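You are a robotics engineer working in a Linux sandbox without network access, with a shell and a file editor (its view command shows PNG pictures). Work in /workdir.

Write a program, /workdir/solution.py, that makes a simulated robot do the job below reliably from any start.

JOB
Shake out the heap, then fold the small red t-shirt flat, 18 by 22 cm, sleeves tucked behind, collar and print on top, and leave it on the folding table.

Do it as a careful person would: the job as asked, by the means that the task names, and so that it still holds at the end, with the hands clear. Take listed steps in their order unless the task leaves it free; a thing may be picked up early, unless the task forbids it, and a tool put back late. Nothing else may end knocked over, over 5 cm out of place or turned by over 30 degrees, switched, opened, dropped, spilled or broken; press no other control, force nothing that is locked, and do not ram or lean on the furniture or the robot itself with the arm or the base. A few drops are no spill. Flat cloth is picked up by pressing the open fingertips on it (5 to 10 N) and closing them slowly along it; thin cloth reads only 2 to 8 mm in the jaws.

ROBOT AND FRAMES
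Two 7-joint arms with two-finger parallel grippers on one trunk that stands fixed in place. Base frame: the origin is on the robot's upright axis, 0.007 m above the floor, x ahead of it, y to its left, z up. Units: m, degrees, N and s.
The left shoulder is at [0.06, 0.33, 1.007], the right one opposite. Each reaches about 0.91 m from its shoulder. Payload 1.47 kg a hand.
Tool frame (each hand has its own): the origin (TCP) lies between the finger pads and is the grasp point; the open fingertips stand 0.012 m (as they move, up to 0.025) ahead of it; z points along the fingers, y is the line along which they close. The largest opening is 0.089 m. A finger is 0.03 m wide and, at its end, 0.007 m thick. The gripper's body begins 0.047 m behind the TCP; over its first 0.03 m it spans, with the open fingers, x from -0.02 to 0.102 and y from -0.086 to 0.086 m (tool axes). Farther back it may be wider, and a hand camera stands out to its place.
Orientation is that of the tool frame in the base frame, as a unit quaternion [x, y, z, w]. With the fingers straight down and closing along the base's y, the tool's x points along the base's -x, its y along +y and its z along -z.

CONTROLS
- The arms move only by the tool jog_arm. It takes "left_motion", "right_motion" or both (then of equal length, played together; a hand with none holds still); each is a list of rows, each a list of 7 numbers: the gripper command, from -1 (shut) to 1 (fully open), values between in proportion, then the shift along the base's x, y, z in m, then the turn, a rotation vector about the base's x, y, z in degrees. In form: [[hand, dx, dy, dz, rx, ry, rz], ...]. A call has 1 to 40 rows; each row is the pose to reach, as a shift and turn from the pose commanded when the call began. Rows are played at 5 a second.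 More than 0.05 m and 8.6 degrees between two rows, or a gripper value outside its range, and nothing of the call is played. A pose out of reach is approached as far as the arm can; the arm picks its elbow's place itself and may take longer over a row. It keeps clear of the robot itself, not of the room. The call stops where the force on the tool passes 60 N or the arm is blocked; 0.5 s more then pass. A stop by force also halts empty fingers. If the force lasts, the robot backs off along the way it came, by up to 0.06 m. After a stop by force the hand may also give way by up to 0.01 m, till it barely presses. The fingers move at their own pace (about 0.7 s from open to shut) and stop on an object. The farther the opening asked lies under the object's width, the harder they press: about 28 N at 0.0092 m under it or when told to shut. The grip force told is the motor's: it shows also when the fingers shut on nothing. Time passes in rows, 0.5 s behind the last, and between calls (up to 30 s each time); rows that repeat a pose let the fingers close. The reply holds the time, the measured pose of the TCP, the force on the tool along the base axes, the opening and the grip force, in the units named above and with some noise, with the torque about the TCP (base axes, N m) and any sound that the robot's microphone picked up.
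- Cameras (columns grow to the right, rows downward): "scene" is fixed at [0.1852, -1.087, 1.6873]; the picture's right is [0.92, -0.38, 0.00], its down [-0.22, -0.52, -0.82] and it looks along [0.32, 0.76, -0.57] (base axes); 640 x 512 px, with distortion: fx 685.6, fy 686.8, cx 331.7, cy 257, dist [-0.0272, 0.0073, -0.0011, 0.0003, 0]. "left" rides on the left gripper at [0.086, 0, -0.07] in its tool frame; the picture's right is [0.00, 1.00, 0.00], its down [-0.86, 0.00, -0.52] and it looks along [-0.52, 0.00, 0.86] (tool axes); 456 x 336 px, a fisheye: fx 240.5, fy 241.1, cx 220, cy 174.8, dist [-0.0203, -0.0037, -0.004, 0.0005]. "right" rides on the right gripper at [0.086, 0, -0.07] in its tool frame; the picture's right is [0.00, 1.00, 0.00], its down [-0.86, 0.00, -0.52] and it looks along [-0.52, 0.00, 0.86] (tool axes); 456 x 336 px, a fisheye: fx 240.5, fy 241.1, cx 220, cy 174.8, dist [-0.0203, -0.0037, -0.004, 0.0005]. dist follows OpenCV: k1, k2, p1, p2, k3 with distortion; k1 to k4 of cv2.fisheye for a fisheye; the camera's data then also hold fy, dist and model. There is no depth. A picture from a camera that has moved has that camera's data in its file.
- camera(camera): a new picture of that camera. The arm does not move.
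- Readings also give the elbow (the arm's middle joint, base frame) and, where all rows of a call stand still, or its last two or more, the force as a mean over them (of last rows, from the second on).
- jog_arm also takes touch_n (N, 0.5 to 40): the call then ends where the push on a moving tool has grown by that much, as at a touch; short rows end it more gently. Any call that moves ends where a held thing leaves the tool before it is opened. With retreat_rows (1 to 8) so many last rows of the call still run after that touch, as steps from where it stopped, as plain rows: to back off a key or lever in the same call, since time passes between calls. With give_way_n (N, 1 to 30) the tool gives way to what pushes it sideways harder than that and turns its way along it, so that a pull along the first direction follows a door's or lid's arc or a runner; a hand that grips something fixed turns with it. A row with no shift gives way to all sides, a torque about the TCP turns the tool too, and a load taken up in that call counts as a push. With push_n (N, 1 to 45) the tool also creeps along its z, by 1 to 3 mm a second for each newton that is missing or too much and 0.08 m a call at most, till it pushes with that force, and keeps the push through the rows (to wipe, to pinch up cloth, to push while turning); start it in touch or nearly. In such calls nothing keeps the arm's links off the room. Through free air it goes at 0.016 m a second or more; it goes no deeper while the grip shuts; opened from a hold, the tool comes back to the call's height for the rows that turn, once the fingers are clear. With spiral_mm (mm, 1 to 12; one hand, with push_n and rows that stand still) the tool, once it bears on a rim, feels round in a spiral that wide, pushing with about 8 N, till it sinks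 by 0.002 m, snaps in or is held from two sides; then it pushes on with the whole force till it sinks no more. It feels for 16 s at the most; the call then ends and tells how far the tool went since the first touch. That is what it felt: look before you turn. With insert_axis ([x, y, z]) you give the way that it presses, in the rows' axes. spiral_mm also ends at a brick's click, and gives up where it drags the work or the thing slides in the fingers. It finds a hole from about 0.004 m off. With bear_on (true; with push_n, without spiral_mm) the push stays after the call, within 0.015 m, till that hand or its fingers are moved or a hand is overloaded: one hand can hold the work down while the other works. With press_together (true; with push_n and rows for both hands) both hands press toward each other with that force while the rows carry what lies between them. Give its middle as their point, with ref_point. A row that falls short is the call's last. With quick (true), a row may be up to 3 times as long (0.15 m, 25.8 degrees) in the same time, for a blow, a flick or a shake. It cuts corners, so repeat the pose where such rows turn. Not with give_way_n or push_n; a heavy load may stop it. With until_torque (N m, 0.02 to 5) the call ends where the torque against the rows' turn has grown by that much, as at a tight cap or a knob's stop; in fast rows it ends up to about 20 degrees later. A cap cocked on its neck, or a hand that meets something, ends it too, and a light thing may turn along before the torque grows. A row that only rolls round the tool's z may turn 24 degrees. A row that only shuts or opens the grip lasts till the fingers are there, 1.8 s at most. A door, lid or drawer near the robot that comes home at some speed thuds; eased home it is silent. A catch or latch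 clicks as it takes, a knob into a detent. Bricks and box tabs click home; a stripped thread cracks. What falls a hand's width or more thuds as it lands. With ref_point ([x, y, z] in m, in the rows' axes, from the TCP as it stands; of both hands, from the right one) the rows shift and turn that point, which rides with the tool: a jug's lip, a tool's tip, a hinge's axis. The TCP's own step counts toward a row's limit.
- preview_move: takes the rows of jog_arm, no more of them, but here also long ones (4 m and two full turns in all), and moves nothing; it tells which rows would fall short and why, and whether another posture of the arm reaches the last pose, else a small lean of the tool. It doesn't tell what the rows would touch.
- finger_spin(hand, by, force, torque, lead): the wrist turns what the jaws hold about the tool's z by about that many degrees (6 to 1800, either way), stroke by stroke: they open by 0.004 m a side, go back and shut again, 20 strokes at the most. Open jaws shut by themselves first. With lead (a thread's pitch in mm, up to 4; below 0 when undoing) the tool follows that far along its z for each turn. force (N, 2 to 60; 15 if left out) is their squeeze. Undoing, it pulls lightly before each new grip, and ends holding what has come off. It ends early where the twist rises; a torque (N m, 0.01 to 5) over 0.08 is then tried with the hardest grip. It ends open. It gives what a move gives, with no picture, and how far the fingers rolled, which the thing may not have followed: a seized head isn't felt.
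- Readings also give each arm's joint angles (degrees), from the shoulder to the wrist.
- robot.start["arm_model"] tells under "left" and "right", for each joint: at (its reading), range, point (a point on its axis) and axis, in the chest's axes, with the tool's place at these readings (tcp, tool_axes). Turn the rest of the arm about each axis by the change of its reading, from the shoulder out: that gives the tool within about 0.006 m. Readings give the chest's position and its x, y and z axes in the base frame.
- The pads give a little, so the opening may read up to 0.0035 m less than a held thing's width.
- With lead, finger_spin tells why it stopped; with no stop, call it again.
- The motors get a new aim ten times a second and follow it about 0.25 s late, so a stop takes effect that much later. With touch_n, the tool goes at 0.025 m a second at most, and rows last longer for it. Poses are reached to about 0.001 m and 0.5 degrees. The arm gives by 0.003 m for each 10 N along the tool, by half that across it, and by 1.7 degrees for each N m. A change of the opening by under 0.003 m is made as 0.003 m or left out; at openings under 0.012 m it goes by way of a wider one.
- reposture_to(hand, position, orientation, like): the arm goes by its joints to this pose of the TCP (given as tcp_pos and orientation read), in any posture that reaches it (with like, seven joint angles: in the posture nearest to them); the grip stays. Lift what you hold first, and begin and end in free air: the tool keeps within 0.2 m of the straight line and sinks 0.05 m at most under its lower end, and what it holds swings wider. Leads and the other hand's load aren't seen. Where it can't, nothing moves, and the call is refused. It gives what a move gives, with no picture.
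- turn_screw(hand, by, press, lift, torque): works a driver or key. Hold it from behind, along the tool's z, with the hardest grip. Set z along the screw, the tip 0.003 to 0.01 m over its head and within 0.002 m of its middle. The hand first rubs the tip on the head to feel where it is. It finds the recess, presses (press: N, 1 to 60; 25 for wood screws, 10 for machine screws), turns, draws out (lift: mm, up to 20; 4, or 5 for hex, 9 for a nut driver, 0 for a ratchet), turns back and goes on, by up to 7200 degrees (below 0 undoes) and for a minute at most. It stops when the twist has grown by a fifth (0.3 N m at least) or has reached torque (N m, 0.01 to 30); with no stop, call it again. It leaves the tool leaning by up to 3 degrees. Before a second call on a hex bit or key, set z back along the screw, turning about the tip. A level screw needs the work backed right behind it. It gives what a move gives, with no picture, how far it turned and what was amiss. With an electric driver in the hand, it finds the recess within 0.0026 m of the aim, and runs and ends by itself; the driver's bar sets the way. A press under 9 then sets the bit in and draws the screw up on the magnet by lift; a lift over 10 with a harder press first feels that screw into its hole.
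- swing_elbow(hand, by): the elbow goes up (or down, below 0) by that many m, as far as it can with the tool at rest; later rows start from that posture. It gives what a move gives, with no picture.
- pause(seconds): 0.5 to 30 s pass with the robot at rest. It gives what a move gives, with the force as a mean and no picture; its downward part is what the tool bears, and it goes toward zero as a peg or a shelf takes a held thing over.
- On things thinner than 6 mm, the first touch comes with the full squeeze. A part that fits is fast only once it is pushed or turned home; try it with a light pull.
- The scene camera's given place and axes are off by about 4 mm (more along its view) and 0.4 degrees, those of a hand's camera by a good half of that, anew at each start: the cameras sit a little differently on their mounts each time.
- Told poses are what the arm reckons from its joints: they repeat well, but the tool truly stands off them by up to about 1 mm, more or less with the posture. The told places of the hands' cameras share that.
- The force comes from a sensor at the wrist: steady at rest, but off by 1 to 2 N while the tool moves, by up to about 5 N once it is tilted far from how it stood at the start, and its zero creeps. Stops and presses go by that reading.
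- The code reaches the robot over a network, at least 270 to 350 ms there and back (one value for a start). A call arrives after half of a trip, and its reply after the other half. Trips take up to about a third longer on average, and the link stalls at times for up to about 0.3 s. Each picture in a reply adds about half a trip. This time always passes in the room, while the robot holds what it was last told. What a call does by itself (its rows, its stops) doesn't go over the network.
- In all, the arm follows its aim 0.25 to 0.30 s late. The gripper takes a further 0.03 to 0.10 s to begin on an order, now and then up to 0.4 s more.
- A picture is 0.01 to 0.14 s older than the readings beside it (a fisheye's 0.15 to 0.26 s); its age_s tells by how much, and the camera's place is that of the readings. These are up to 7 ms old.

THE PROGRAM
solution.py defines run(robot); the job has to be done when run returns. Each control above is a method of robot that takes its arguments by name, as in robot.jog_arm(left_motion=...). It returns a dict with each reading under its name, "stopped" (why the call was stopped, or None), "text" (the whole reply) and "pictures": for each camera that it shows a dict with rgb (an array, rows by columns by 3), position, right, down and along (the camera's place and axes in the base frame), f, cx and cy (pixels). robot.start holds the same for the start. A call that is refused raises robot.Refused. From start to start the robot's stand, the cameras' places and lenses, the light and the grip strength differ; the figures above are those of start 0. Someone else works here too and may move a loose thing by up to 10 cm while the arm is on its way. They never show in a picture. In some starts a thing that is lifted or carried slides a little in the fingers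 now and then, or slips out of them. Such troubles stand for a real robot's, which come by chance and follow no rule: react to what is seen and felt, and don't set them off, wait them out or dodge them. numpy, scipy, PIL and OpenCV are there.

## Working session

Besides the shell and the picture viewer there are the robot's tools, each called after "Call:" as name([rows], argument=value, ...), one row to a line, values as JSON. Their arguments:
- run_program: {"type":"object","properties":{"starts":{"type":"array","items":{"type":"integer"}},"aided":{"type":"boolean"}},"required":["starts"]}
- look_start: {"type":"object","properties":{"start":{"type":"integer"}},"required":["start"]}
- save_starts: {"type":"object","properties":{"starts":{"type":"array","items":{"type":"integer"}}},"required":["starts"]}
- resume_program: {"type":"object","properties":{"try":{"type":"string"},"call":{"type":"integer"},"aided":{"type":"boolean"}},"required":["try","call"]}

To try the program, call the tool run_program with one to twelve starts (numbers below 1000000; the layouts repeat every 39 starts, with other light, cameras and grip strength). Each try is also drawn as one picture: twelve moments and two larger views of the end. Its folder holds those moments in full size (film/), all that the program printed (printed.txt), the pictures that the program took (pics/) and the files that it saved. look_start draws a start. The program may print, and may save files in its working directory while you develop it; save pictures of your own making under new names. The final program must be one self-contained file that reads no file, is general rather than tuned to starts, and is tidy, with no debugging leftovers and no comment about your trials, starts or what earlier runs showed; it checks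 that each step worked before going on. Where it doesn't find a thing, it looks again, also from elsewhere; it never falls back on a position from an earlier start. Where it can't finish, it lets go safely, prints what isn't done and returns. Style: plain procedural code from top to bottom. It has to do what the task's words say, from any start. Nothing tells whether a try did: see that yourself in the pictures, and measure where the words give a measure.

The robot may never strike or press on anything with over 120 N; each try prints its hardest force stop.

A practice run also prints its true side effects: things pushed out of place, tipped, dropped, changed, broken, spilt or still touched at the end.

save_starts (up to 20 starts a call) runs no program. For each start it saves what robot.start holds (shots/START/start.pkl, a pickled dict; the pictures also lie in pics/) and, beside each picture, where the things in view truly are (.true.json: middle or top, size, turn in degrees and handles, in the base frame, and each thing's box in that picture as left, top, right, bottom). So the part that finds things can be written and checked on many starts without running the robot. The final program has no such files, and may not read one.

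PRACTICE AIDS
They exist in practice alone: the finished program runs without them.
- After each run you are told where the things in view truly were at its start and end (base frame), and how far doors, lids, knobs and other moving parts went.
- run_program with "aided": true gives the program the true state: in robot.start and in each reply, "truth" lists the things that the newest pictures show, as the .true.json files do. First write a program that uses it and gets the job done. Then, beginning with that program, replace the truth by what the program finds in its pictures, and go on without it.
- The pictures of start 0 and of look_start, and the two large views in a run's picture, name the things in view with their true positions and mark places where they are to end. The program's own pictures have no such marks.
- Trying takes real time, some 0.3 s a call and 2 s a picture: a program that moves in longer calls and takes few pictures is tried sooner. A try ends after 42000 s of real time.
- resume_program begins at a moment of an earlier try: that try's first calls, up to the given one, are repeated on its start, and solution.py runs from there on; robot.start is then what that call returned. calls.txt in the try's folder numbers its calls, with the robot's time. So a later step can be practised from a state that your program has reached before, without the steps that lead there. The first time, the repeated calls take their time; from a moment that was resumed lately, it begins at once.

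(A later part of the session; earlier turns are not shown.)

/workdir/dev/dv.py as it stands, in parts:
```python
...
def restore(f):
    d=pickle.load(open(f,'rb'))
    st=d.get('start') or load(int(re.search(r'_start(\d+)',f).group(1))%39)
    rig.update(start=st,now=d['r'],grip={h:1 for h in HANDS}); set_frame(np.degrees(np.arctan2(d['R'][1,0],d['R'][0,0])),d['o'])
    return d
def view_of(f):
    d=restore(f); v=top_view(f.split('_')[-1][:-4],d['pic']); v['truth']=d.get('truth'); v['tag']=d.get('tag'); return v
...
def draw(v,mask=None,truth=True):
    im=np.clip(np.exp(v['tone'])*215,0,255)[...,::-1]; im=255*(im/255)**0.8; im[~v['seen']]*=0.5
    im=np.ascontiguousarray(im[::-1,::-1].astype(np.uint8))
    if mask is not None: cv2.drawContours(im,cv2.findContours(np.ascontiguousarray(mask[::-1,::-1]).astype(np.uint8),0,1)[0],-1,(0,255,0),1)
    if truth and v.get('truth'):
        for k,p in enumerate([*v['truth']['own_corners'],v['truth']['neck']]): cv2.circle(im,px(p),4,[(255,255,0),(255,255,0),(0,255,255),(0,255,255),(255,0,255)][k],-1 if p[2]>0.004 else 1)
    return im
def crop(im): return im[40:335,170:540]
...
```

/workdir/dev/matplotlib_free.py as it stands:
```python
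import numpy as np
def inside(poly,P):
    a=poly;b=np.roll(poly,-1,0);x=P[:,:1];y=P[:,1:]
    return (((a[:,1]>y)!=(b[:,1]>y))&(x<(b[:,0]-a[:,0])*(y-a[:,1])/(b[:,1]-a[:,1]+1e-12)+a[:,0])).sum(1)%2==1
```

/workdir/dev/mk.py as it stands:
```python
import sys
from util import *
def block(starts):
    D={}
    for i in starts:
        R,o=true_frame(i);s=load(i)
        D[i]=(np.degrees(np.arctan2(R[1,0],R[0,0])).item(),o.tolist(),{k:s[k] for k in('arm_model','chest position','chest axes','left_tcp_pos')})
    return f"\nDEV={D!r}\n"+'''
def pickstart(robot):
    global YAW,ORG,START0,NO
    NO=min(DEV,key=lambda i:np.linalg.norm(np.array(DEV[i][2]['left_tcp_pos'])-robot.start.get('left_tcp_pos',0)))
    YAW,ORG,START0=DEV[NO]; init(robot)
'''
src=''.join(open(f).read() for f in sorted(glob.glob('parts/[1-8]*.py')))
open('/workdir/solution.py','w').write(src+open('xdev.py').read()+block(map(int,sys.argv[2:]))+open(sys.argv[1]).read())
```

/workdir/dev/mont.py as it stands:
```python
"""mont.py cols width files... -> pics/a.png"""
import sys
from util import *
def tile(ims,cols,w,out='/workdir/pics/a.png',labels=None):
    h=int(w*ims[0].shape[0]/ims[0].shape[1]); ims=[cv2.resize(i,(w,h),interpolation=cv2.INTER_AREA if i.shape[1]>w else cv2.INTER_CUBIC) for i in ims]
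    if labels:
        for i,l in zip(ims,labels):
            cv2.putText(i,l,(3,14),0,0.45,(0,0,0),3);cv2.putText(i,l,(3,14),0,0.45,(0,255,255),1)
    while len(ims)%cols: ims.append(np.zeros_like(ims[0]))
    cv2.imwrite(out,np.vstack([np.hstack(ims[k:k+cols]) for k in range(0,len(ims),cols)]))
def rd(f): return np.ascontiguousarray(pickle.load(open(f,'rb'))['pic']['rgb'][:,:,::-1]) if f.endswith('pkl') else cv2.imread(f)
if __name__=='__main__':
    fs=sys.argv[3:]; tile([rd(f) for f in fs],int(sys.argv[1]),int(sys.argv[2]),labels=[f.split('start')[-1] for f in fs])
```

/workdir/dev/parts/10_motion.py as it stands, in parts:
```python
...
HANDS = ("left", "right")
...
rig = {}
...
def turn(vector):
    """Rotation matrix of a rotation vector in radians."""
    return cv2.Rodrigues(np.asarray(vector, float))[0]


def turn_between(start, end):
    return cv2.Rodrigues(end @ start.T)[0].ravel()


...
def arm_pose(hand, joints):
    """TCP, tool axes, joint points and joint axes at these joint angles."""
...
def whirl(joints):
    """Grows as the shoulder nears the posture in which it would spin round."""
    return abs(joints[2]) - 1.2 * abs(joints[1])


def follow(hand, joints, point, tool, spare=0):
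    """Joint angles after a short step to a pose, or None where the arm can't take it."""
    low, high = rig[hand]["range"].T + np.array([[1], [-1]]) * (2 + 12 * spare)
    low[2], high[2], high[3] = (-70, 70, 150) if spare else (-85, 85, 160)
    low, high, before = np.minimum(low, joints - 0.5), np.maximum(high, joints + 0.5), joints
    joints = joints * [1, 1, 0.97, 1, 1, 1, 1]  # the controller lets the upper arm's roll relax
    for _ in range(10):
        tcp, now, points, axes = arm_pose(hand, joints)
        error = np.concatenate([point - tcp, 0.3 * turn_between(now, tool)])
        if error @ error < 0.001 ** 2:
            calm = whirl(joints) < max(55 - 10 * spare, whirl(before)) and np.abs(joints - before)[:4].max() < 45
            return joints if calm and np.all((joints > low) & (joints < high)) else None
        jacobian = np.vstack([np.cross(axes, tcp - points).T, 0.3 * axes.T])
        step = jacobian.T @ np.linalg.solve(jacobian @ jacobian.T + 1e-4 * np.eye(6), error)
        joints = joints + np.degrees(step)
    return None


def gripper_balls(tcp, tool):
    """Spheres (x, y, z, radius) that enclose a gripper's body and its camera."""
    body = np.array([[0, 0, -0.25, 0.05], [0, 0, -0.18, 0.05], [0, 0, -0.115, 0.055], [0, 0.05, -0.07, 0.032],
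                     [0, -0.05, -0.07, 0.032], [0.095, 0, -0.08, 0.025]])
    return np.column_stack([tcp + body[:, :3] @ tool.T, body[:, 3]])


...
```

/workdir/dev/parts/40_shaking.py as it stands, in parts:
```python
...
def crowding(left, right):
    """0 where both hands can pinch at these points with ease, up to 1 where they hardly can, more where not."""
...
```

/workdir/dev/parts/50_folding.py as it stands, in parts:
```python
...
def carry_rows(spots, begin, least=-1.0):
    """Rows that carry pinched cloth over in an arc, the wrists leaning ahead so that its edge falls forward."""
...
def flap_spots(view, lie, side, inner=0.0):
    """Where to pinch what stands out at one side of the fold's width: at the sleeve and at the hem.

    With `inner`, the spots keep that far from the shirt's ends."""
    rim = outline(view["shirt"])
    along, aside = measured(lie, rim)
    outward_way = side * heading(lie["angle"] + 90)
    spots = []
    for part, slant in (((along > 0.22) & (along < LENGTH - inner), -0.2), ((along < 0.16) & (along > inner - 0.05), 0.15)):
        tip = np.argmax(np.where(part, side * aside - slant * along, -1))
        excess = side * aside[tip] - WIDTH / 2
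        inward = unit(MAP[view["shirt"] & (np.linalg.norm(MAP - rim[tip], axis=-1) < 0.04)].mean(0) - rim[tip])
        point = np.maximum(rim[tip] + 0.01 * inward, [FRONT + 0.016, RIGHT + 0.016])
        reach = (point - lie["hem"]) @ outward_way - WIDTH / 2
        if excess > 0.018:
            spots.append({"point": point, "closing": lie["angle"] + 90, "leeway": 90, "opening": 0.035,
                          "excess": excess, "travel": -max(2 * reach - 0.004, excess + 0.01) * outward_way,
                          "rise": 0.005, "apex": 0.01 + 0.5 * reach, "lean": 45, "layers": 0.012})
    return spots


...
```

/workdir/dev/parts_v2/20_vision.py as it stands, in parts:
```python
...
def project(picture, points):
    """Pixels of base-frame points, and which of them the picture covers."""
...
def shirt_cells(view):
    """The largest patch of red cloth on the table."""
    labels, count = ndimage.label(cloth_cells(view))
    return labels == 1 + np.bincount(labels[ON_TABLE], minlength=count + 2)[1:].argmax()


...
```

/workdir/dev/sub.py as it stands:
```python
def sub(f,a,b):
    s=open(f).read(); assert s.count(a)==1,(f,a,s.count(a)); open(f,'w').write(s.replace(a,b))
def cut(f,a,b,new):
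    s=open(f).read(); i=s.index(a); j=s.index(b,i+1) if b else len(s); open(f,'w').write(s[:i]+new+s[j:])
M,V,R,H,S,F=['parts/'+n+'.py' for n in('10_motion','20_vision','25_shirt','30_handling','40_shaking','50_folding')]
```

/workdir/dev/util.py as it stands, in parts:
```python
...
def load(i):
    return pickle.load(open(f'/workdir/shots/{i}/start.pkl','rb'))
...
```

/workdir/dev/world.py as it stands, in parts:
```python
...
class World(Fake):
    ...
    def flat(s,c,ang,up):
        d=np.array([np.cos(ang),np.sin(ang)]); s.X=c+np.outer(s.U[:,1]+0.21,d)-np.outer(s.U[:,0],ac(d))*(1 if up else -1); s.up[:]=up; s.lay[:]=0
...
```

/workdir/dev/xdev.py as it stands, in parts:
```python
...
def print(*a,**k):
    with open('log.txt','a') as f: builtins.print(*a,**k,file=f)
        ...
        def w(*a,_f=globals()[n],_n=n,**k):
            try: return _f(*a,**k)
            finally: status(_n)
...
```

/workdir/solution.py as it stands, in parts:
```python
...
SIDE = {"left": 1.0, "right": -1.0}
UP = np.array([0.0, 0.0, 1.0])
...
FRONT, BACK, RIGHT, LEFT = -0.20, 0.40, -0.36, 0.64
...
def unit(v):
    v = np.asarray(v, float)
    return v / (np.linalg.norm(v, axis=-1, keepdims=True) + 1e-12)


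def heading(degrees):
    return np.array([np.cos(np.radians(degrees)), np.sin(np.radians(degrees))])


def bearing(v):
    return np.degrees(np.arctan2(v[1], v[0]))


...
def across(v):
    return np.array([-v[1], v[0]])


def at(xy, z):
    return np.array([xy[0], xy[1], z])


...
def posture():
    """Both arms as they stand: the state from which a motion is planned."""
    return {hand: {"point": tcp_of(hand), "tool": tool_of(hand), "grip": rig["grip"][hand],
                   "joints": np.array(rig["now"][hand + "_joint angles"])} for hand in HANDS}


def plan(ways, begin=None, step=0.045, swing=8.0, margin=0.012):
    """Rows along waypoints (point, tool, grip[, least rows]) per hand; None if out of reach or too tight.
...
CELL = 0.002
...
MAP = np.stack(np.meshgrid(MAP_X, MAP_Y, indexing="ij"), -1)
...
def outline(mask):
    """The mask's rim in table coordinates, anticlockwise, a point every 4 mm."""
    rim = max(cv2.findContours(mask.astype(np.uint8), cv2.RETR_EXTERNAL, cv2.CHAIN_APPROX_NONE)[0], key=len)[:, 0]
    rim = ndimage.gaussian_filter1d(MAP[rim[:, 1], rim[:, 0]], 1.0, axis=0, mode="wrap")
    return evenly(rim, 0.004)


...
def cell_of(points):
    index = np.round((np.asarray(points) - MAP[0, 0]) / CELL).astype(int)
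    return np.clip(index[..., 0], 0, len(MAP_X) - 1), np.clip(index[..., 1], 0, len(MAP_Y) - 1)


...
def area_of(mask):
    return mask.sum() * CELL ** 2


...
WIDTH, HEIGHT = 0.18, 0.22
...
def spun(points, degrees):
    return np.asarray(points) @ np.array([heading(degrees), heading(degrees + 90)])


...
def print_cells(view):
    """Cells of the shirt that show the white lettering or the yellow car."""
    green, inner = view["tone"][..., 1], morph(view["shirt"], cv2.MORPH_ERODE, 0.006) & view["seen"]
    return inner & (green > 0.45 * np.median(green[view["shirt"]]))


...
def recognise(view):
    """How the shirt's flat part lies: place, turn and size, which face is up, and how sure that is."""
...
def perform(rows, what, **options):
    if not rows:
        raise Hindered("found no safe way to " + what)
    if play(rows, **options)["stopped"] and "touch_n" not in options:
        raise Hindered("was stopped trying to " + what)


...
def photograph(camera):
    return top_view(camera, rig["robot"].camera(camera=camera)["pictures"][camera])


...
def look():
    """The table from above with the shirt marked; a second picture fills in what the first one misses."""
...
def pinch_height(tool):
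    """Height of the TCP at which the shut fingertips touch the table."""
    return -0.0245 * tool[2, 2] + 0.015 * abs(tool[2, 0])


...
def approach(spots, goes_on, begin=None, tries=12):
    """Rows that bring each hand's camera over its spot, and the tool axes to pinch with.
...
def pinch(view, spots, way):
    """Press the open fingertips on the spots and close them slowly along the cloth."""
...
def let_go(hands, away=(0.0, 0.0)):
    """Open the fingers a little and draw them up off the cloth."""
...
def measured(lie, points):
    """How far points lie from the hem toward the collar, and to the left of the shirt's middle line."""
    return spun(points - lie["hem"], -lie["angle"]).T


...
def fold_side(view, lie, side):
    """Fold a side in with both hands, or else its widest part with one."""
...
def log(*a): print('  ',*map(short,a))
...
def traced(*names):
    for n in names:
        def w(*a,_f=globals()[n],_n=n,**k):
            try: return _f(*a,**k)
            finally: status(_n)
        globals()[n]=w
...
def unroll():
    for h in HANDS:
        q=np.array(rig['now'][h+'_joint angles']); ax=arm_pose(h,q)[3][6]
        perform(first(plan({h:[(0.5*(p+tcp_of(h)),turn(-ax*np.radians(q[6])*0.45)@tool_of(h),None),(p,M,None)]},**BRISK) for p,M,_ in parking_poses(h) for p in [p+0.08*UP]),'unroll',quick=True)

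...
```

```bash
cd /workdir/dev; cat > t27.py <<'E'
from t25 import *
D=[m for m in pickle.load(open('/tmp/moves.pk','rb')) if not m['stopped']]
def jac(h,q):
    tcp,now,P,A=arm_pose(h,q); return tcp,now,np.vstack([np.cross(A,tcp-P).T,0.3*A.T])
out=[]
for m in D:
    h=m['h']; rig[h]=m['arm']; q=m['q0'].copy(); n=None; F=np.zeros((6,7)); smin=9
    p0,M0=arm_pose(h,q)[:2]
    for p1,M1 in m['path']:
        sp=turn_between(M0,M1)
        for s in(0.25,0.5,0.75,1):
            p,M=p0+s*(p1-p0),turn(s*sp)@M0; qq=q
            for it in range(2):
                tcp,now,J=jac(h,q); e=np.r_[p-tcp,0.3*turn_between(now,M)]; q=q+np.degrees(J.T@np.linalg.solve(J@J.T+1e-6*np.eye(6),e))
            U,S,V=np.linalg.svd(J); smin=min(smin,S[-1]); n=V[-1] if n is None or n@V[-1]>0 else -V[-1]
            d=q-qq; mv=np.linalg.norm(d)
            F+=[n*q*(mv>0.05),n*(mv>0.05)*90,n*q*mv,n*mv*90,n*d,n*np.abs(d)*q]
        p0,M0=p1,M1
    out.append(((m['q1']-q)@n,smin,m['quick'] or 0,F))
pickle.dump(out,open('/tmp/feat.pk','wb'))
E
time python3 t27.py; cat > t28.py <<'E'
import pickle,numpy as np
np.set_printoptions(suppress=True,linewidth=150)
O=pickle.load(open('/tmp/feat.pk','rb')); y=np.array([o[0] for o in O]); s=np.array([o[1] for o in O]); F=np.array([o[3] for o in O]); Q=np.array([o[2] for o in O])>0
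print(np.percentile(s,[1,5,25,50]))
for name,k in(('all',(s>0.05)&(abs(y)<25)),('quick',(s>0.05)&(abs(y)<25)&Q),('slow',(s>0.05)&(abs(y)<25)&~Q)):
  print(name,k.sum(),y[k].std())
  for sel in([0],[0,1],[2],[2,3],[4],[5],[0,1,4],[0,2]):
    X=F[k][:,sel].reshape(k.sum(),-1); w=np.ones(k.sum())
    for it in range(10):
        c=np.linalg.lstsq(X*w[:,None],y[k]*w,rcond=None)[0]; r=y[k]-X@c; w=1/np.sqrt(0.3+abs(r))
    print(sel,r.std().round(2),np.median(abs(r)).round(2),(c.reshape(-1,7)*100).round(2).tolist() if name=='all' or sel==[0] else '')
E
python3 t28.py
```

```text
[0.03460046 0.04877569 0.06752389 0.08484844]
all 2398 1.686869056252411
[0] 1.48 0.45 [[-0.16, 0.1, -0.18, 0.55, -0.17, 0.22, -0.11]]
[0, 1] 1.47 0.46 [[-0.15, 0.18, -0.19, 0.08, -0.12, 0.03, -0.1], [-0.06, 0.03, -0.05, 1.55, 0.03, 0.39, 0.07]]
[2] 1.45 0.51 [[-0.04, 0.03, -0.05, 0.21, -0.03, 0.08, -0.03]]
[2, 3] 1.43 0.51 [[-0.04, 0.08, -0.06, -0.12, -0.06, -0.05, -0.02], [-0.02, 0.01, -0.02, 0.64, 0.0, 0.2, 0.02]]
[4] 1.54 0.65 [[-24.08, -17.81, -23.72, -19.0, -22.7, -22.92, -24.67]]
[5] 1.51 0.57 [[-0.22, -0.16, -0.19, 0.55, -0.03, 0.26, -0.05]]
[0, 1, 4] 1.45 0.45 [[-0.15, 0.07, -0.17, -0.03, -0.06, 0.15, -0.11], [-0.06, 0.0, -0.05, 1.3, 0.03, 0.18, 0.08], [-4.68, 0.15, -4.83, 9.99, -6.92, -12.17, -5.36]]
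[0, 2] 1.45 0.45 [[-0.1, -0.29, -0.03, -0.59, -0.29, 0.03, -0.08], [-0.02, 0.15, -0.05, 0.5, 0.07, 0.06, -0.01]]
quick 2046 1.7571319078587357
[0] 1.51 0.49 [[-0.17, 0.14, -0.2, 0.7, -0.17, 0.28, -0.11]]
[0, 1] 1.49 0.48 
[2] 1.49 0.56 
[2, 3] 1.46 0.53 
[4] 1.6 0.69 
[5] 1.54 0.6 
[0, 1, 4] 1.48 0.49 
[0, 2] 1.49 0.48 
slow 352 1.1993854782300857
[0] 1.17 0.3 [[-0.11, -0.11, -0.06, 0.59, -0.03, 0.01, -0.08]]
[0, 1] 1.17 0.3 
[2] 1.19 0.3 
[2, 3] 1.19 0.29 
[4] 1.16 0.43 
[5] 1.2 0.34 
[0, 1, 4] 1.14 0.26 
[0, 2] 1.17 0.28 
real	0m19.150s
user	0m19.306s
sys	0m0.040s
```

```bash
cd /workdir/dev; cat > t29.py <<'E'
from t25 import *
D=pickle.load(open('/tmp/moves.pk','rb'))
def jac(h,q):
    tcp,now,P,A=arm_pose(h,q); return tcp,now,np.vstack([np.cross(A,tcp-P).T,0.3*A.T])
def sim(m,relax,nsub):
    h=m['h']; rig[h]=m['arm']; q=m['q0'].copy(); p0,M0=arm_pose(h,q)[:2]; Q=[q];S=[]
    for p1,M1 in m['path']:
        sp=turn_between(M0,M1); q=q*relax
        for s in np.arange(1,nsub+1)/nsub:
            p,M=p0+s*(p1-p0),turn(s*sp)@M0
            for it in range(10):
                tcp,now,J=jac(h,q); e=np.r_[p-tcp,0.3*turn_between(now,M)]
                if e@e<1e-6: break
                q=q+np.degrees(J.T@np.linalg.solve(J@J.T+1e-4*np.eye(6),e))
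        p0,M0=p1,M1; Q.append(q); S.append(np.linalg.svd(J)[1][-1])
    return np.array(Q),min(S)
for relax,nsub in(([1,1,.97,1,1,1,1],1),([1]*7,1),([.993,1,.993,1,.993,1,.995],1),([.993,1,.993,1,.993,1,.995],3)):
    R=[sim(m,relax,nsub) for m in D]; e=np.array([abs(r[0][-1]-m['q1'])[:3].max() for r,m in zip(R,D)])
    print(relax,nsub,np.percentile(e,[50,90,99]).round(1),(e>15).sum())
for r,m,x in zip(R,D,e):
    if x>13: print(m['run'][8:],m['h'][0],m['t'],len(m['path']),'dt %.1f'%(m['dt']-0.2*len(m['path'])),m['q0'].round().astype(int),m['q1'].round().astype(int),r[0][-1].round().astype(int),'s %.3f'%r[1],'step',abs(np.diff(r[0],axis=0)).max().round(),'STOP'*bool(m['stopped']))
E
python3 t29.py | sed 's/  */ /g'
```

```text
[1, 1, 0.97, 1, 1, 1, 1] 1 [0.8 3.3 9.9] 18
[1, 1, 1, 1, 1, 1, 1] 1 [ 0.9 4.3 12.9] 21
[0.993, 1, 0.993, 1, 0.993, 1, 0.995] 1 [ 0.7 3.8 11.8] 17
[0.993, 1, 0.993, 1, 0.993, 1, 0.995] 3 [0.5 1.8 6.3] 9
016_start10 l 246.6 7 dt 1.6 [-151 -1 176 60 -24 108 60] [-147 -12 132 104 9 68 25] [-160 -10 147 103 6 68 28] s 0.088 step 17.0 
016_start3 r 195.3 10 dt 1.5 [ -4 26 65 76 -45 35 -14] [ 7 43 45 92 -57 28 -3] [-100 -42 136 92 56 27 -74] s 0.052 step 65.0 
016_start9 l 205.6 6 dt 1.7 [ 28 34 32 98 -30 0 23] [-81 20 134 128 -24 51 29] [-20 -36 33 125 25 81 -16] s 0.032 step 38.0 STOP
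016_start9 l 208.3 8 dt 1.1 [-81 20 134 128 -24 51 29] [-79 20 133 120 -20 53 21] [-90 43 139 123 -28 86 33] s 0.056 step 24.0 STOP
016_start9 l 211.0 7 dt 1.3 [-79 20 133 120 -20 53 21] [-76 21 133 115 -22 55 23] [-82 38 137 120 -29 77 32] s 0.049 step 26.0 STOP
016_start9 l 213.9 8 dt 1.3 [-76 21 133 115 -22 55 23] [-76 23 136 119 -24 66 23] [-84 46 141 122 -27 96 31] s 0.053 step 36.0 STOP
017_start0 l 156.0 5 dt 3.6 [ 43 34 4 113 -33 -21 53] [ 77 33 -50 93 -96 -38 134] [ 4 24 46 115 -45 -2 56] s 0.033 step 19.0 
017_start2 l 137.4 10 dt 1.6 [ 9 26 61 79 -43 34 -1] [ 23 49 41 85 -64 23 15] [-94 -48 142 86 61 22 -64] s 0.053 step 59.0 
017_start7 l 103.8 10 dt 1.3 [ 19 22 52 76 -34 32 22] [ 31 35 33 98 -41 23 31] [ 21 41 47 97 -55 29 38] s 0.048 step 57.0 
017_start8 r 274.6 5 dt 1.6 [ 43 53 -14 53 -10 100 -66] [ 43 11 -20 90 0 77 -32] [ 41 -15 -18 105 -7 62 5] s 0.075 step 18.0 STOP
017_start9 l 310.4 5 dt 1.0 [-26 28 71 110 7 30 -54] [ 0 14 46 106 -7 29 -3] [ -5 -13 37 109 13 53 -4] s 0.066 step 28.0 STOP
```

```bash
cd /workdir/dev; cat > t30.py <<'E'
from t25 import *
D=pickle.load(open('/tmp/moves.pk','rb'))
def jac(h,q):
    tcp,now,P,A=arm_pose(h,q); return tcp,now,np.vstack([np.cross(A,tcp-P).T,0.3*A.T])
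def sim(m,relax,cap):
    h=m['h']; rig[h]=m['arm']; q=m['q0'].copy(); Q=[q];S=[];n=0
    for p,M in m['path']:
        q=q*relax
        for it in range(30):
            tcp,now,J=jac(h,q); e=np.r_[p-tcp,0.3*turn_between(now,M)]; n+=1
            if e@e<1e-6: break
            st=np.degrees(J.T@np.linalg.solve(J@J.T+1e-4*np.eye(6),e)); q=q+st*min(1,cap/abs(st).max())
        Q.append(q); S.append(np.linalg.svd(J)[1][-1])
    return np.array(Q),np.array(S),n
for r,cap in((.993,10),(.993,4),(.988,6),(.993,6)):
    R=[sim(m,[r,1,r,1,r,1,r],cap) for m in D]; e=np.array([abs(r[0][-1]-m['q1'])[:3].max()*(not m['stopped']) for r,m in zip(R,D)])
    print(r,cap,np.percentile(e,[50,90,99]).round(1),(e>15).sum(),sum(r[2] for r in R)/sum(len(m['path']) for m in D))
Q=np.vstack([r[0][1:] for r in R]); S=np.concatenate([r[1] for r in R])
for lo in(20,40,50,60,80,100,120,140): k=(Q[:,3]>lo)&(Q[:,3]<lo+20); print(lo,k.sum(),np.percentile(S[k],[0,1,5,50]).round(3))
for r,m,x in zip(R,D,e):
    if x>8: print(m['run'][8:],m['h'][0],m['t'],len(m['path']),'err %.0f dt %.1f'%(x,m['dt']-0.2*len(m['path'])),m['q0'].round().astype(int),m['q1'].round().astype(int),'s %.3f'%r[1].min(),'step',abs(np.diff(r[0],axis=0)).max().round(),'whirl %.0f'%max(map(whirl,r[0])),'j6 %.0f'%r[0][:,5].min())
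E
python3 t30.py | sed 's/  */ /g'
```

```text
0.993 10 [0.6 2.2 5.5] 2 3.048580925594477
0.993 4 [0.5 1.5 4.6] 3 4.065136793658911
0.988 6 [0.5 2. 5.7] 3 3.4665686525185375
0.993 6 [0.5 1.7 5. ] 3 3.452889286627461Traceback (most recent call last):
  File "/workdir/dev/t30.py", line 19, in <module>
    for lo in(20,40,50,60,80,100,120,140): k=(Q[:,3]>lo)&(Q[:,3]<lo+20); print(lo,k.sum(),np.percentile(S[k],[0,1,5,50]).round(3))
                                                                                          ~~~~~~~~~~~~~^^^^^^^^^^^^^^^^^
    return _quantile_unchecked(
        a, q, axis, out, overwrite_input, method, keepdims, weights)
    return _ureduce(a,
                    func=_quantile_ureduce_func,
    ...<5 lines>...
                    overwrite_input=overwrite_input,
                    method=method)
    r = func(a, **kwargs)
    result = _quantile(arr,
                       quantiles=q,
    ...<2 lines>...
                       out=out,
                       weights=wgt)
    slices_having_nans = np.isnan(arr[-1, ...])
                                  ~~~^^^^^^^^^
IndexError: index -1 is out of bounds for axis 0 with size 0
```

```bash
cd /workdir/dev; sed -i 's/for lo in(20,40,50,60,80,100,120,140)/for lo in(30,50,70,90,110,130)/; s/((.993,10),(.993,4),(.988,6),(.993,6))/((.993,7),)/' t30.py; python3 t30.py | sed 's/  */ /g'
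```

```text
0.993 7 [0.5 1.8 5.4] 3 3.297366402454615
30 129 [0.032 0.035 0.042 0.05 ]
50 1850 [0.016 0.039 0.048 0.067]
70 2905 [0.03 0.048 0.071 0.085]
90 5311 [0.022 0.05 0.079 0.106]
110 3990 [0.012 0.064 0.089 0.126]
130 1284 [0.014 0.035 0.09 0.138]
016_start10 l 246.6 7 err 14 dt 1.6 [-151 -1 176 60 -24 108 60] [-147 -12 132 104 9 68 25] s 0.088 step 17.0 whirl 175 j6 68
016_start10 l 263.2 6 err 9 dt 0.8 [-147 -54 125 54 8 85 48] [-86 -2 109 61 -21 108 59] s 0.017 step 16.0 whirl 97 j6 82
016_start10 l 271.5 8 err 9 dt 1.6 [-117 -1 142 61 -23 108 60] [-148 -44 129 77 18 48 31] s 0.029 step 21.0 whirl 141 j6 44
016_start6 l 244.4 7 err 9 dt 1.3 [-50 13 27 107 46 51 -92] [-91 -17 80 60 4 107 41] s 0.016 step 40.0 whirl 77 j6 47
017_start0 l 156.0 5 err 95 dt 3.6 [ 43 34 4 113 -33 -21 53] [ 77 33 -50 93 -96 -38 134] s 0.032 step 20.0 whirl 17 j6 -21
017_start4 r 179.0 11 err 28 dt 1.0 [ 19 32 -10 88 7 60 -48] [ 64 12 -59 150 -24 -24 -18] s 0.014 step 21.0 whirl 30 j6 -22
017_start4 r 185.9 6 err 16 dt 3.2 [ 63 12 -58 150 -24 -24 -18] [ 134 8 -126 69 2 96 13] s 0.040 step 99.0 whirl 135 j6 -24
017_start9 r 314.7 6 err 9 dt 1.4 [ 34 0 -21 124 86 33 -106] [ 1 2 13 60 -8 99 18] s 0.061 step 40.0 whirl 21 j6 24
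```

```bash
cd /workdir/dev; python3 - <<'E'
from sub import *
cut(M,"def follow(","def gripper_balls",'''def follow(hand, joints, point, tool, spare=0):
    """Joint angles after a short step to a pose, or None where the arm can't take it."""
    low, high = rig[hand]["range"].T + np.array([[1], [-1]]) * (2 + 12 * spare)
    low[2], high[2], high[3], low[5] = (-70, 70, 148, 0) if spare else (-85, 85, 158, -10)
    low, high, before = np.minimum(low, joints - 0.5), np.maximum(high, joints + 0.5), joints
    joints = joints * np.resize([0.993, 1], 7)  # the controller lets the rolling joints relax
    for _ in range(14):
        tcp, now, points, axes = arm_pose(hand, joints)
        error = np.concatenate([point - tcp, 0.3 * turn_between(now, tool)])
        if error @ error < 0.001 ** 2:
            calm = whirl(joints) < max(55 - 10 * spare, whirl(before)) and np.abs(joints - before)[:4].max() < 45
            return joints if calm and np.all((joints > low) & (joints < high)) else None
        jacobian = np.vstack([np.cross(axes, tcp - points).T, 0.3 * axes.T])
        step = np.degrees(jacobian.T @ np.linalg.solve(jacobian @ jacobian.T + 1e-4 * np.eye(6), error))
        joints = joints + step * min(1, 7 / np.abs(step).max())
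    return None


''')
E
grep -n -i "camera" ../runs/016_start4/calls.txt | awk 'NR>12 && NR<22' | cut -c1-100; grep "==" ../runs/016_start4/log.txt | tr '\n' ' '; python3 tops.py 6 320 016_start4
```

```text
51:51 109.7 s camera
60:60 134.6 s camera
63:63 141.7 s camera
65:65 146.2 s camera
66:66 146.8 s camera
72:72 165.3 s camera
74:74 169.9 s camera
75:75 170.5 s camera
81:81 190.8 s camera
== s001 8s 0.22 == s003 30s 0.45 == s007 64s 0.77 == s011 104s 0.89 == s015 141s 0.9 == s018 165s 0.76 == s021 190s 0.56 == s023 214s 0.52 == s025 233s 0.5 == s027 258s 0.52 == s029 281s 0.51 == s031 301s 0.3 
```

View /workdir/pics/a.png

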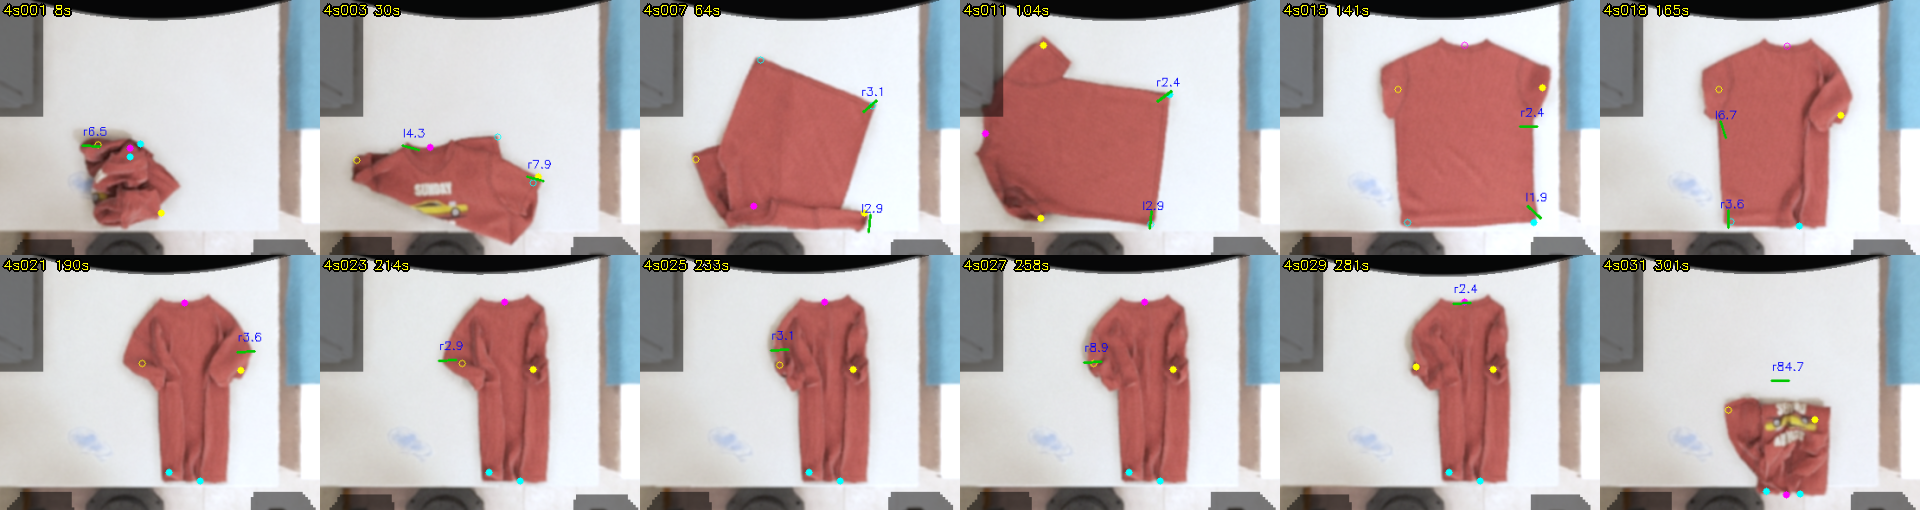

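```bash
cd /workdir/dev; grep camera ../runs/017_start0/calls.txt | sed -n 13,18p; cat > e13.py <<'E'
traced('pinch','let_go')
def sweep_rows(spots,begin,least=-1):
    for ease in [e for e in (1.0,0.7,0.35,0.0,-0.35) if e>=least]:
        ways={}
        for h,s in spots.items():
            p,tool=begin[h]['point'],begin[h]['tool']; P=np.array(s['path']); way=unit(P[-1,:2]-P[-3,:2]); n=len(P)
            leans=np.degrees(np.arcsin(-tool[:2,2]@way)); roll=np.radians(ease and ease*s['lean']-leans)*at(across(way),0)
            if not s['lean']: roll=np.radians(ease*s['spin'])*UP
            dz=pinch_height(turn(roll)@tool)-p[2]
            ways[h]=[(p+q+k*dz*UP,turn(k*roll)@tool,None) for q,k in zip(P,np.linspace(0,1,n))]
        rows=plan(ways,begin,step=0.03,margin=0.006)
        if rows: rig['ease']=ease; return rows
def sweep(v,spots):
    way=approach(spots,lambda st:sweep_rows(spots,st,0.7)) or approach(spots,lambda st:sweep_rows(spots,st))
    log('carry',{h:(s['point'],np.array(s['path'][-1])) for h,s in spots.items()},bool(way) or rig['why'])
    pinch(v,spots,way); rows=sweep_rows(spots,posture()); k=len(rows)//2
    perform(rows[:k],'sweep'); photograph('scene'); perform(rows[k:],'sweep'); photograph('scene')
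    log('ease',rig['ease'],[(round(bearing(t[:2,1])),round(np.degrees(np.arccos(-t[2,2])))) for t in way[1].values()])
    let_go(spots,0.02*unit(sum(np.array(s['path'][-1][:2])-s['path'][-3][:2] for s in spots.values())))
def run(robot):
    pickstart(robot)
    try: main()
    except Exception:
        import traceback; print(traceback.format_exc()[-600:],rig['why'])
def ends(v,lie,aside):
    st=np.arange(-0.06,0.45,CELL); line=lie['hem']+spun(np.column_stack([st,np.full_like(st,aside)]),lie['angle'])
    line=line[v['shirt'][cell_of(line)]&(line[:,0]>FRONT+0.004)]; return line[6],line[-7]
def main():
    near,far=rig['near'],rig['far']; side=SIDE[far]
    v=look(); lie=recognise(v); log('lie',lie['score'],lie['angle'],lie['hem'],lie['size']); fold_side(v,lie,side)
    v=look(); A,B=heading(lie['angle']),side*heading(lie['angle']+90)
    spots={}
    al,asd=measured(lie,outline(v['shirt']))
    for h,k,part in((far,0,al<0.07),(near,1,al>0.36)):
        e=(side*asd)[part].max(); p=ends(v,lie,side*(e-0.012))[k]; T=2*(e-0.012+0.09)-0.01; log('edge',e)
        spots[h]=dict(point=p,closing=lie['angle']+90,leeway=60,opening=0.045,lean=45,path=[at(-B*T*s,0.17*2*np.sqrt(s*(1-s))*(1 if s<0.55 else 0.85)+0.012) for s in(0,.06,.2,.4,.55,.7,.85,.95,1)])
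    sweep(v,spots)
    v=look(); al,asd=measured(lie,MAP[v['shirt']]); x=al.max()-HEIGHT; band=asd[abs(al-x)<0.01]; log('strip',al.min(),al.max(),band.min(),band.max())
    path=[(0,0.05),(0,0.12),(0.02,0.2),(0.06,0.235),(0.04,0.2),(-0.02,0.145),(-0.08,0.10),(-0.14,0.055),(-0.185,0.02)]
    spots={h:dict(point=lie['hem']+spun([x,y],lie['angle']),closing=lie['angle']+90,leeway=50,opening=0.05,lean=45,path=[at(A*a,z) for a,z in path]) for h,y in(('left',band.max()-0.012),('right',band.min()+0.012))}
    sweep(v,spots)
    v=look(); photograph('scene'); P=MAP[v['shirt']]; log('rect',np.array(cv2.minAreaRect(P.astype('f4'))[1]),area_of(print_cells(v))*1e4)
E
cat > fw.py <<'E'
"""fw.py start y up : run solution.py in the stand-in from a flat hem-front shirt"""
from world import *
i=int(sys.argv[1]); d=f'/tmp/fake/w_start{i}'; os.system(f'rm -rf {d}; mkdir -p {d}'); os.chdir(d)
sp=importlib.util.spec_from_file_location('sol','/workdir/solution.py');m=importlib.util.module_from_spec(sp);sp.loader.exec_module(m)
w=World(i); w.flat(np.array([0.02,float(sys.argv[2])]),0,False); main=m.main
m.main=lambda:(m.unroll(),main()); m.run(w); print(open('log.txt').read())
E
python3 mk.py e13.py 0; python3 fw.py 0 -0.05
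```

```text
51 111.3 s camera
60 130.9 s camera
63 136.2 s camera
65 140.4 s camera
66 141.0 s camera
75 168.9 s camera
== s001 8s 0.92
   lie 1.243 -0.019 [-0.191, -0.05] 0.996
   carry {right:([0.122, 0.181] [-0.0, -0.279])} None
   carry {left:([0.122, 0.181] [-0.0, -0.279])} None
   carry {right:([-0.181, 0.096] [-0.0, -0.109])} True
15s/1 pinch r[-0.183, 0.098, 0.041]w3.0
   ease 1.000 ((-90 0))
20s/1 let_go r[-0.183, -0.04, 0.149]w28.0
== s003 21s 0.72
   edge 0.092
   edge 0.098
   carry {left:([-0.179, 0.03] [-0.0, -0.33, 0.012]) right:([0.201, 0.036] [-0.0, -0.342, 0.012])} True
28s/1 pinch l[-0.179, 0.032, 0.041]w3.0 r[0.203, 0.038, 0.045]w3.0
   ease 1.000 ((-90 0) (-60 42))
36s/1 let_go l[-0.179, -0.318, 0.149]w28.0 r[0.203, -0.324, 0.156]w28.0
  reposture right [-10.9, 4.8, 35.6, 59.5, -11.3, 97.8, 21.6] [18.  4.  3. 60. -8. 97. 20.] 39.2
    -> [17.9, 3.9, 3.3, 59.7, -7.7, 97.4, 19.7] 39.2 None
== s008 39s 0.49
   strip -0.001 0.419 -0.260 -0.082
   carry {left:([0.008, -0.144] [-0.185, 0.0, 0.02]) right:([0.008, -0.298] [-0.185, 0.0, 0.02])} True
46s/4 pinch l[0.008, -0.144, 0.045]w3.0 r[0.008, -0.3, 0.041]w3.0
   ease 0.350 ((-120 42) (-90 0))
55s/4 let_go l[-0.197, -0.144, 0.168]w28.0 r[-0.197, -0.3, 0.168]w28.0
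== s013 57s 0.48
== s014 59s 0.48
   rect [0.18, 0.35] 82.840
```

```bash
cd /workdir/dev; python3 fw.py 0 -0.075 | head -8; cat > t31.py <<'E'
from dv import *
v=view_of('../runs/017_start0/s015_top_right.pkl'); v['shirt']=shirt_cells(v); rig.update(near='right',far='left'); lie=recognise(v); print(lie['hem'],lie['angle'],lie['size'])
for side in(1,-1):
  S=flap_spots(v,lie,side); print([s['point'].round(3) for s in S])
  for pair in itertools.permutations(S,2):
    sp=dict(zip(HANDS,pair)); print(crowding(pair[0]['point'],pair[1]['point']),bool(approach(sp,lambda st:carry_rows(sp,st))),rig.get('why'))
E
python3 t31.py
```

```text
== s001 8s 0.92
   lie 1.221 360.021 [-0.191, -0.075] 0.995
   carry {right:([0.12, 0.16] [0.0, -0.286])} True
15s/1 pinch r[0.122, 0.162, 0.044]w3.0
   ease 1.000 ((-30 52))
21s/1 let_go r[0.122, -0.154, 0.159]w28.0
  reposture right [-8.0, 4.6, 32.4, 59.6, -10.9, 97.8, 21.3] [18.  4.  3. 60. -8. 97. 20.] 22.8
    -> [17.9, 3.9, 3.3, 59.7, -7.7, 97.4, 19.7] 22.8 None
[-0.20160623 -0.07588274] 354.4786576271676 1.0084616735239373
[array([0.129, 0.128]), array([-0.127,  0.058])]
1.3181054586668939 False ('arms', array([-0.1555763 ,  0.27816905,  0.26024   ]))
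0.7563773740086566 True ('left', 'room', array([-0.13651283, -0.03852208,  0.03230643]))
[array([ 0.12 , -0.292]), array([-0.177, -0.225])]
3.7912894228997973 False ('left', 'room', array([-0.13651283, -0.03852208,  0.03230643]))
0.6923713219807645 True ('left', 'reach', array([-0.16911435, -0.13876143,  0.06897737]))
```

Call:
resume_program(try="017_start0", call=62, aided=true)

```text
start 0: the program ran to its end; ended at 198 s after 25 calls; force stops 0; side effects: none; picture: runs/018_start0/film.png
truly, at the start (base frame, m): small red t-shirt middle [0.578, -0.111, 0.872], its own corners (two of the hem, then the upper outer ends) [[0.639, -0.105, 0.848], [0.558, -0.133, 0.883], [0.514, 0.0, 0.847], [0.651, -0.165, 0.847]], the middle of its top edge [0.537, -0.113, 0.855], 21% lying open; towel warmer door middle [0.726, 0.303, 1.045], turned to 0.0 degrees (shut 0.0, open 110.0); towel warmer switch middle [0.725, 0.154, 0.88], turned to -7.0 degrees (shut -7.0, open 7.0)
truly, at the end (base frame, m): folding table top [0.634, -0.115, 0.846], turned -91.0 degrees; small red t-shirt middle [0.625, -0.392, 0.854], its own corners (two of the hem, then the upper outer ends) [[0.425, -0.309, 0.855], [0.438, -0.467, 0.804], [0.723, -0.362, 0.86], [0.751, -0.355, 0.859]], the middle of its top edge [0.811, -0.44, 0.85], 52% lying open; towel warmer door middle [0.726, 0.303, 1.045], turned to 0.0 degrees (shut 0.0, open 110.0); towel warmer switch middle [0.725, 0.154, 0.88], turned to -7.0 degrees (shut -7.0, open 7.0); guest towel middle [0.206, 0.51, 1.098], its own corners [[0.051, 0.501, 0.925], [0.359, 0.498, 0.928], [0.359, 0.521, 0.958], [0.059, 0.521, 0.96]], 5% lying open
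truly, parts that move: towel warmer door turns from 0 (shut) to 110 (open) degrees: 0 at the start, 0 to 0 on the way, 0 at the end; towel warmer switch turns from -7 (shut) to 7 (open) degrees: -7 at the start, -7 to -7 on the way, -7 at the end; tumble dryer water tank slides from 0 (shut) to 200 (open) mm: 0 at the start, 0 to 0 on the way, 0 at the end; tumble dryer program dial turns from 0 (shut) to 315 (open) degrees: 0 at the start, 0 to 0 on the way, 0 at the end
```

```bash
cd /workdir/dev; cat ../runs/018*/log.txt | cut -c1-170; ls ../runs/018*/ | tr '\n' ' '; cat > seq.py <<'E'
"""seq.py cols width run : top views and scene pictures in order"""
from dv import *
ims=[];lab=[]
for r in sys.argv[3:]:
  for f in sorted(glob.glob(f'../runs/{r}*/s*_top_*')+glob.glob(f'../runs/{r}*/s*_scene_*')):
    if '_top_' in f: ims.append(crop(draw(view_of(f),None)))
    else:
        d=restore(f); u,v,_=project(d['pic'],np.array([[0.0,-0.1,0.05]])@rig['axes'].T+rig['origin']); 
        ims.append(cv2.getRectSubPix(np.clip(255*(d['pic']['rgb'][...,::-1]/200)**0.8,0,255).astype('u1'),(370,295),(float(u[0]),float(v[0]))))
    lab.append(f.split('/')[-2][-8:]+f.split('/')[-1][:4])
tile(ims,int(sys.argv[1]),int(sys.argv[2]),labels=lab)
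E
python3 seq.py 4 450 018
```

```text
== s001 138s 0.93
   lie 0.727 354.698 [-0.201, -0.076] 1.006
   carry {left:([-0.126, 0.058] [-0.009, -0.097]) right:([0.129, 0.128] [-0.026, -0.283])} True
158s/138 pinch l[-0.123, 0.06, 0.028]w2.4 r[0.127, 0.134, 0.026]w1.5
   ease 1.000 ((-80 15) (-20 52))
165s/197 let_go l[-0.136, -0.065, 0.149]w28.4 r[0.098, -0.18, 0.153]w27.5
  reposture right [-13.6, 4.9, 38.6, 59.7, -11.4, 97.7, 21.6] [18.  4.  3. 60. -8. 97. 20.] 168.1
    -> [17.4, 4.0, 3.9, 59.5, -7.6, 97.5, 19.5] 169.8 None
== s004 170s 0.67
   edge 0.087
   edge 0.074
   carry {left:([-0.184, -0.002] [-0.03, -0.319, 0.012]) right:([0.205, -0.052] [-0.027, -0.293, 0.012])} True
183s/266 pinch l[-0.181, -0.002, 0.033]w5.9 r[0.207, -0.047, 0.027]w2.9
   ease 1.000 ((-80 20) (-50 42))
192s/366 let_go l[-0.212, -0.342, 0.149]w27.5 r[0.177, -0.361, 0.159]w27.5
  reposture right [-11.0, 5.1, 35.9, 59.4, -11.2, 97.9, 21.8] [18.  4.  3. 60. -8. 97. 20.] 195.6
    -> [7.3, 4.2, 15.1, 59.5, -8.9, 97.6, 20.2] 197.3 None
== s009 197s 0.52
   strip -0.005 0.419 -0.270 -0.080
   carry {left:([-0.012, -0.186] [-0.184, 0.017, 0.02]) right:([-0.027, -0.352] [-0.184, 0.017, 0.02])} (arms [-0.024, -0.146, 0.179])
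197s/378 pinch
 main()
         ~~~~^^
  File "solution.py", line 1294, in main
    sweep(v,spots)
    ~~~~~^^^^^^^^^
  File "solution.py", line 1269, in sweep
    pinch(v,spots,way); rows=sweep_rows(spots,posture()); k=len(rows)//2
    ~~~~~^^^^^^^^^^^^^
  File "solution.py", line 1214, in w
    try: return _f(*a,**k)
                ~~^^^^^^^^
  File "solution.py", line 735, in pinch
    come_down(view, spots, way)
    ~~~~~~~~~^^^^^^^^^^^^^^^^^^
  File "solution.py", line 721, in come_down
    raise Hindered("found no safe way to reach the shirt")
<run_path>.Hindered: found no safe way to reach the shirt
 ('arms', array([-0.02368331, -0.14595914,  0.17875   ]))
calls.txt film film.png jogs.pk log.txt pics printed.txt s001_top_right.pkl s002_near_left.pkl s003_near_right.pkl s004_top_right.pkl s005_near_left.pkl s006_near_right.pkl s007_scene_scene.pkl s008_scene_scene.pkl s009_top_right.pkl solution.py 
```

View /workdir/pics/a.png

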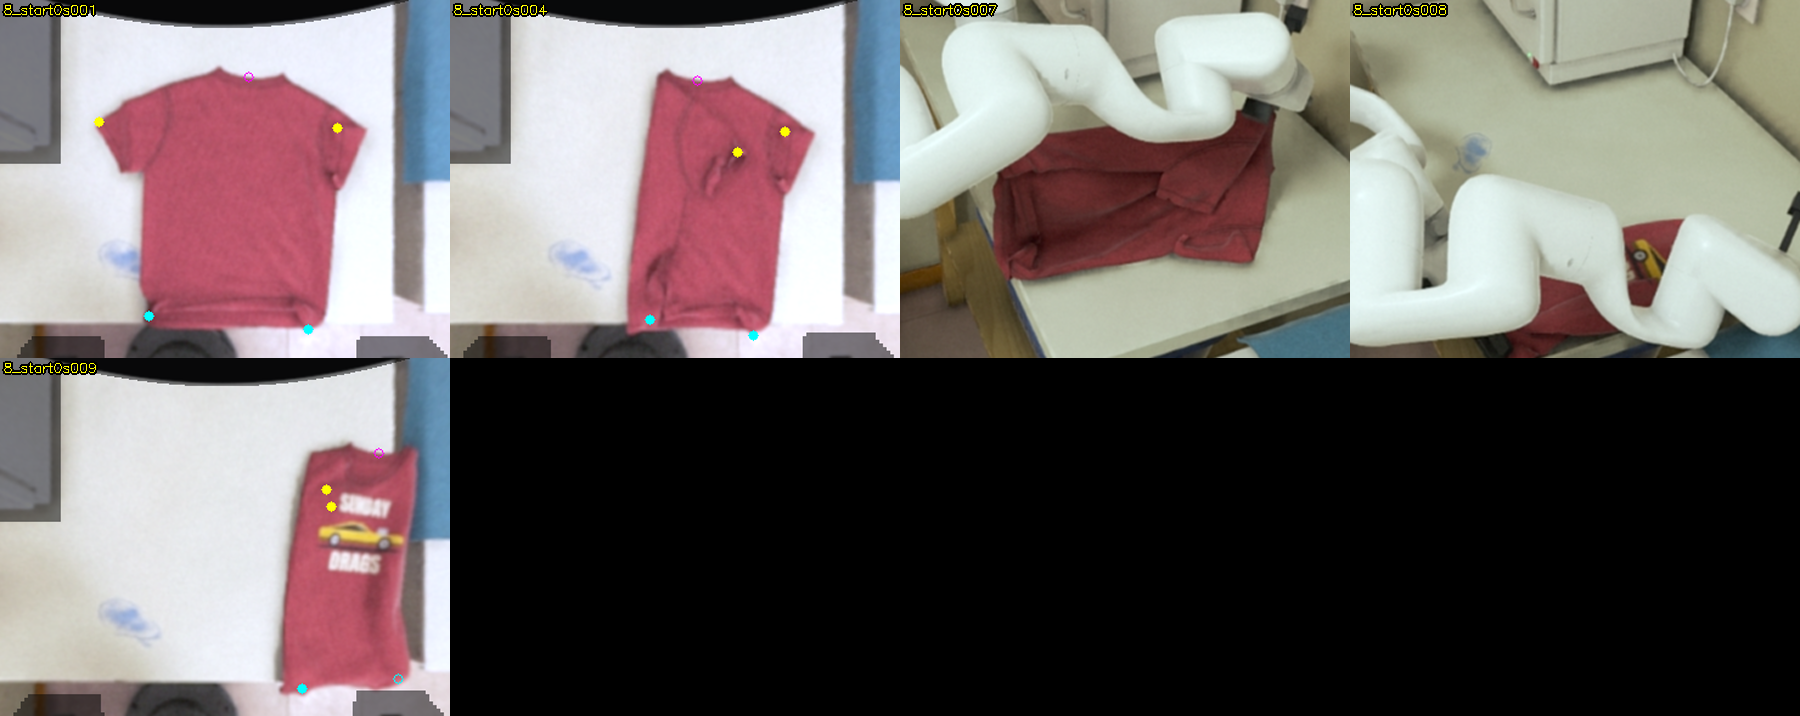

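```bash
cd /workdir/dev; python3 - <<'E'
from sub import *
sub(F,"-max(2 * reach - 0.004, excess + 0.01)","-max(1.8 * reach, excess + 0.01)")
sub('e13.py',"path=[at(-B*T*s,0.17*2*np.sqrt(s*(1-s))*(1 if s<0.55 else 0.85)+0.012) for s in(0,.06,.2,.4,.55,.7,.85,.95,1)])",
 "path=[at(B*b,z) for b,z in((0,0.02),(D*0.3,0.09),(D*0.7,0.15),(D,0.17),(D-0.04,0.165),(D-0.09,0.15),(D-0.14,0.115),(D-0.18,0.07),(D-0.21,0.03),(D-0.22,0.012))])")
sub('e13.py',"    spots={}\n","    spots={}; D=0.12-ends(v,lie,side*0.07)[1][1]; log('D',D)\n")
E
python3 mk.py e13.py 0; python3 fw.py 0 -0.09 | tail -18 | cut -c1-150; head -3 ../runs/018*/calls.txt; tail -3 ../runs/018*/calls.txt
```

```text
    -> [17.9, 3.9, 3.3, 59.7, -7.7, 97.4, 19.7] 22.2 None
== s003 22s 0.74
   D 0.140
   edge 0.102
   edge 0.106
   carry {left:([-0.179, 0.0] [0.0, -0.08, 0.012]) right:([0.197, 0.004] [0.0, -0.08, 0.012])} True
29s/2 pinch l[-0.181, 0.0, 0.046]w3.0 r[0.199, 0.006, 0.045]w3.0
   ease 1.000 ((150 30) (-45 42))
37s/2 let_go l[-0.181, -0.1, 0.157]w28.0 r[0.199, -0.094, 0.158]w28.0
== s008 39s 0.61
   strip -0.001 0.417 -0.152 0.054
   carry {left:([0.006, -0.048] [-0.185, -0.0, 0.02]) right:([0.006, -0.23] [-0.185, -0.0, 0.02])} True
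46s/5 pinch l[0.006, -0.048, 0.046]w3.0 r[0.006, -0.232, 0.041]w3.0
   ease 0.350 ((-105 30) (-90 0))
54s/5 let_go l[-0.199, -0.048, 0.168]w28.0 r[-0.199, -0.232, 0.168]w28.0
== s013 56s 0.61
   rect [0.304, 0.344] 0.360

1 2.8 s jog_arm
2 5.8 s jog_arm
3 7.7 s jog_arm
85 195.6 s jog_arm
86 197.3 s reposture_to
87 197.6 s camera
```

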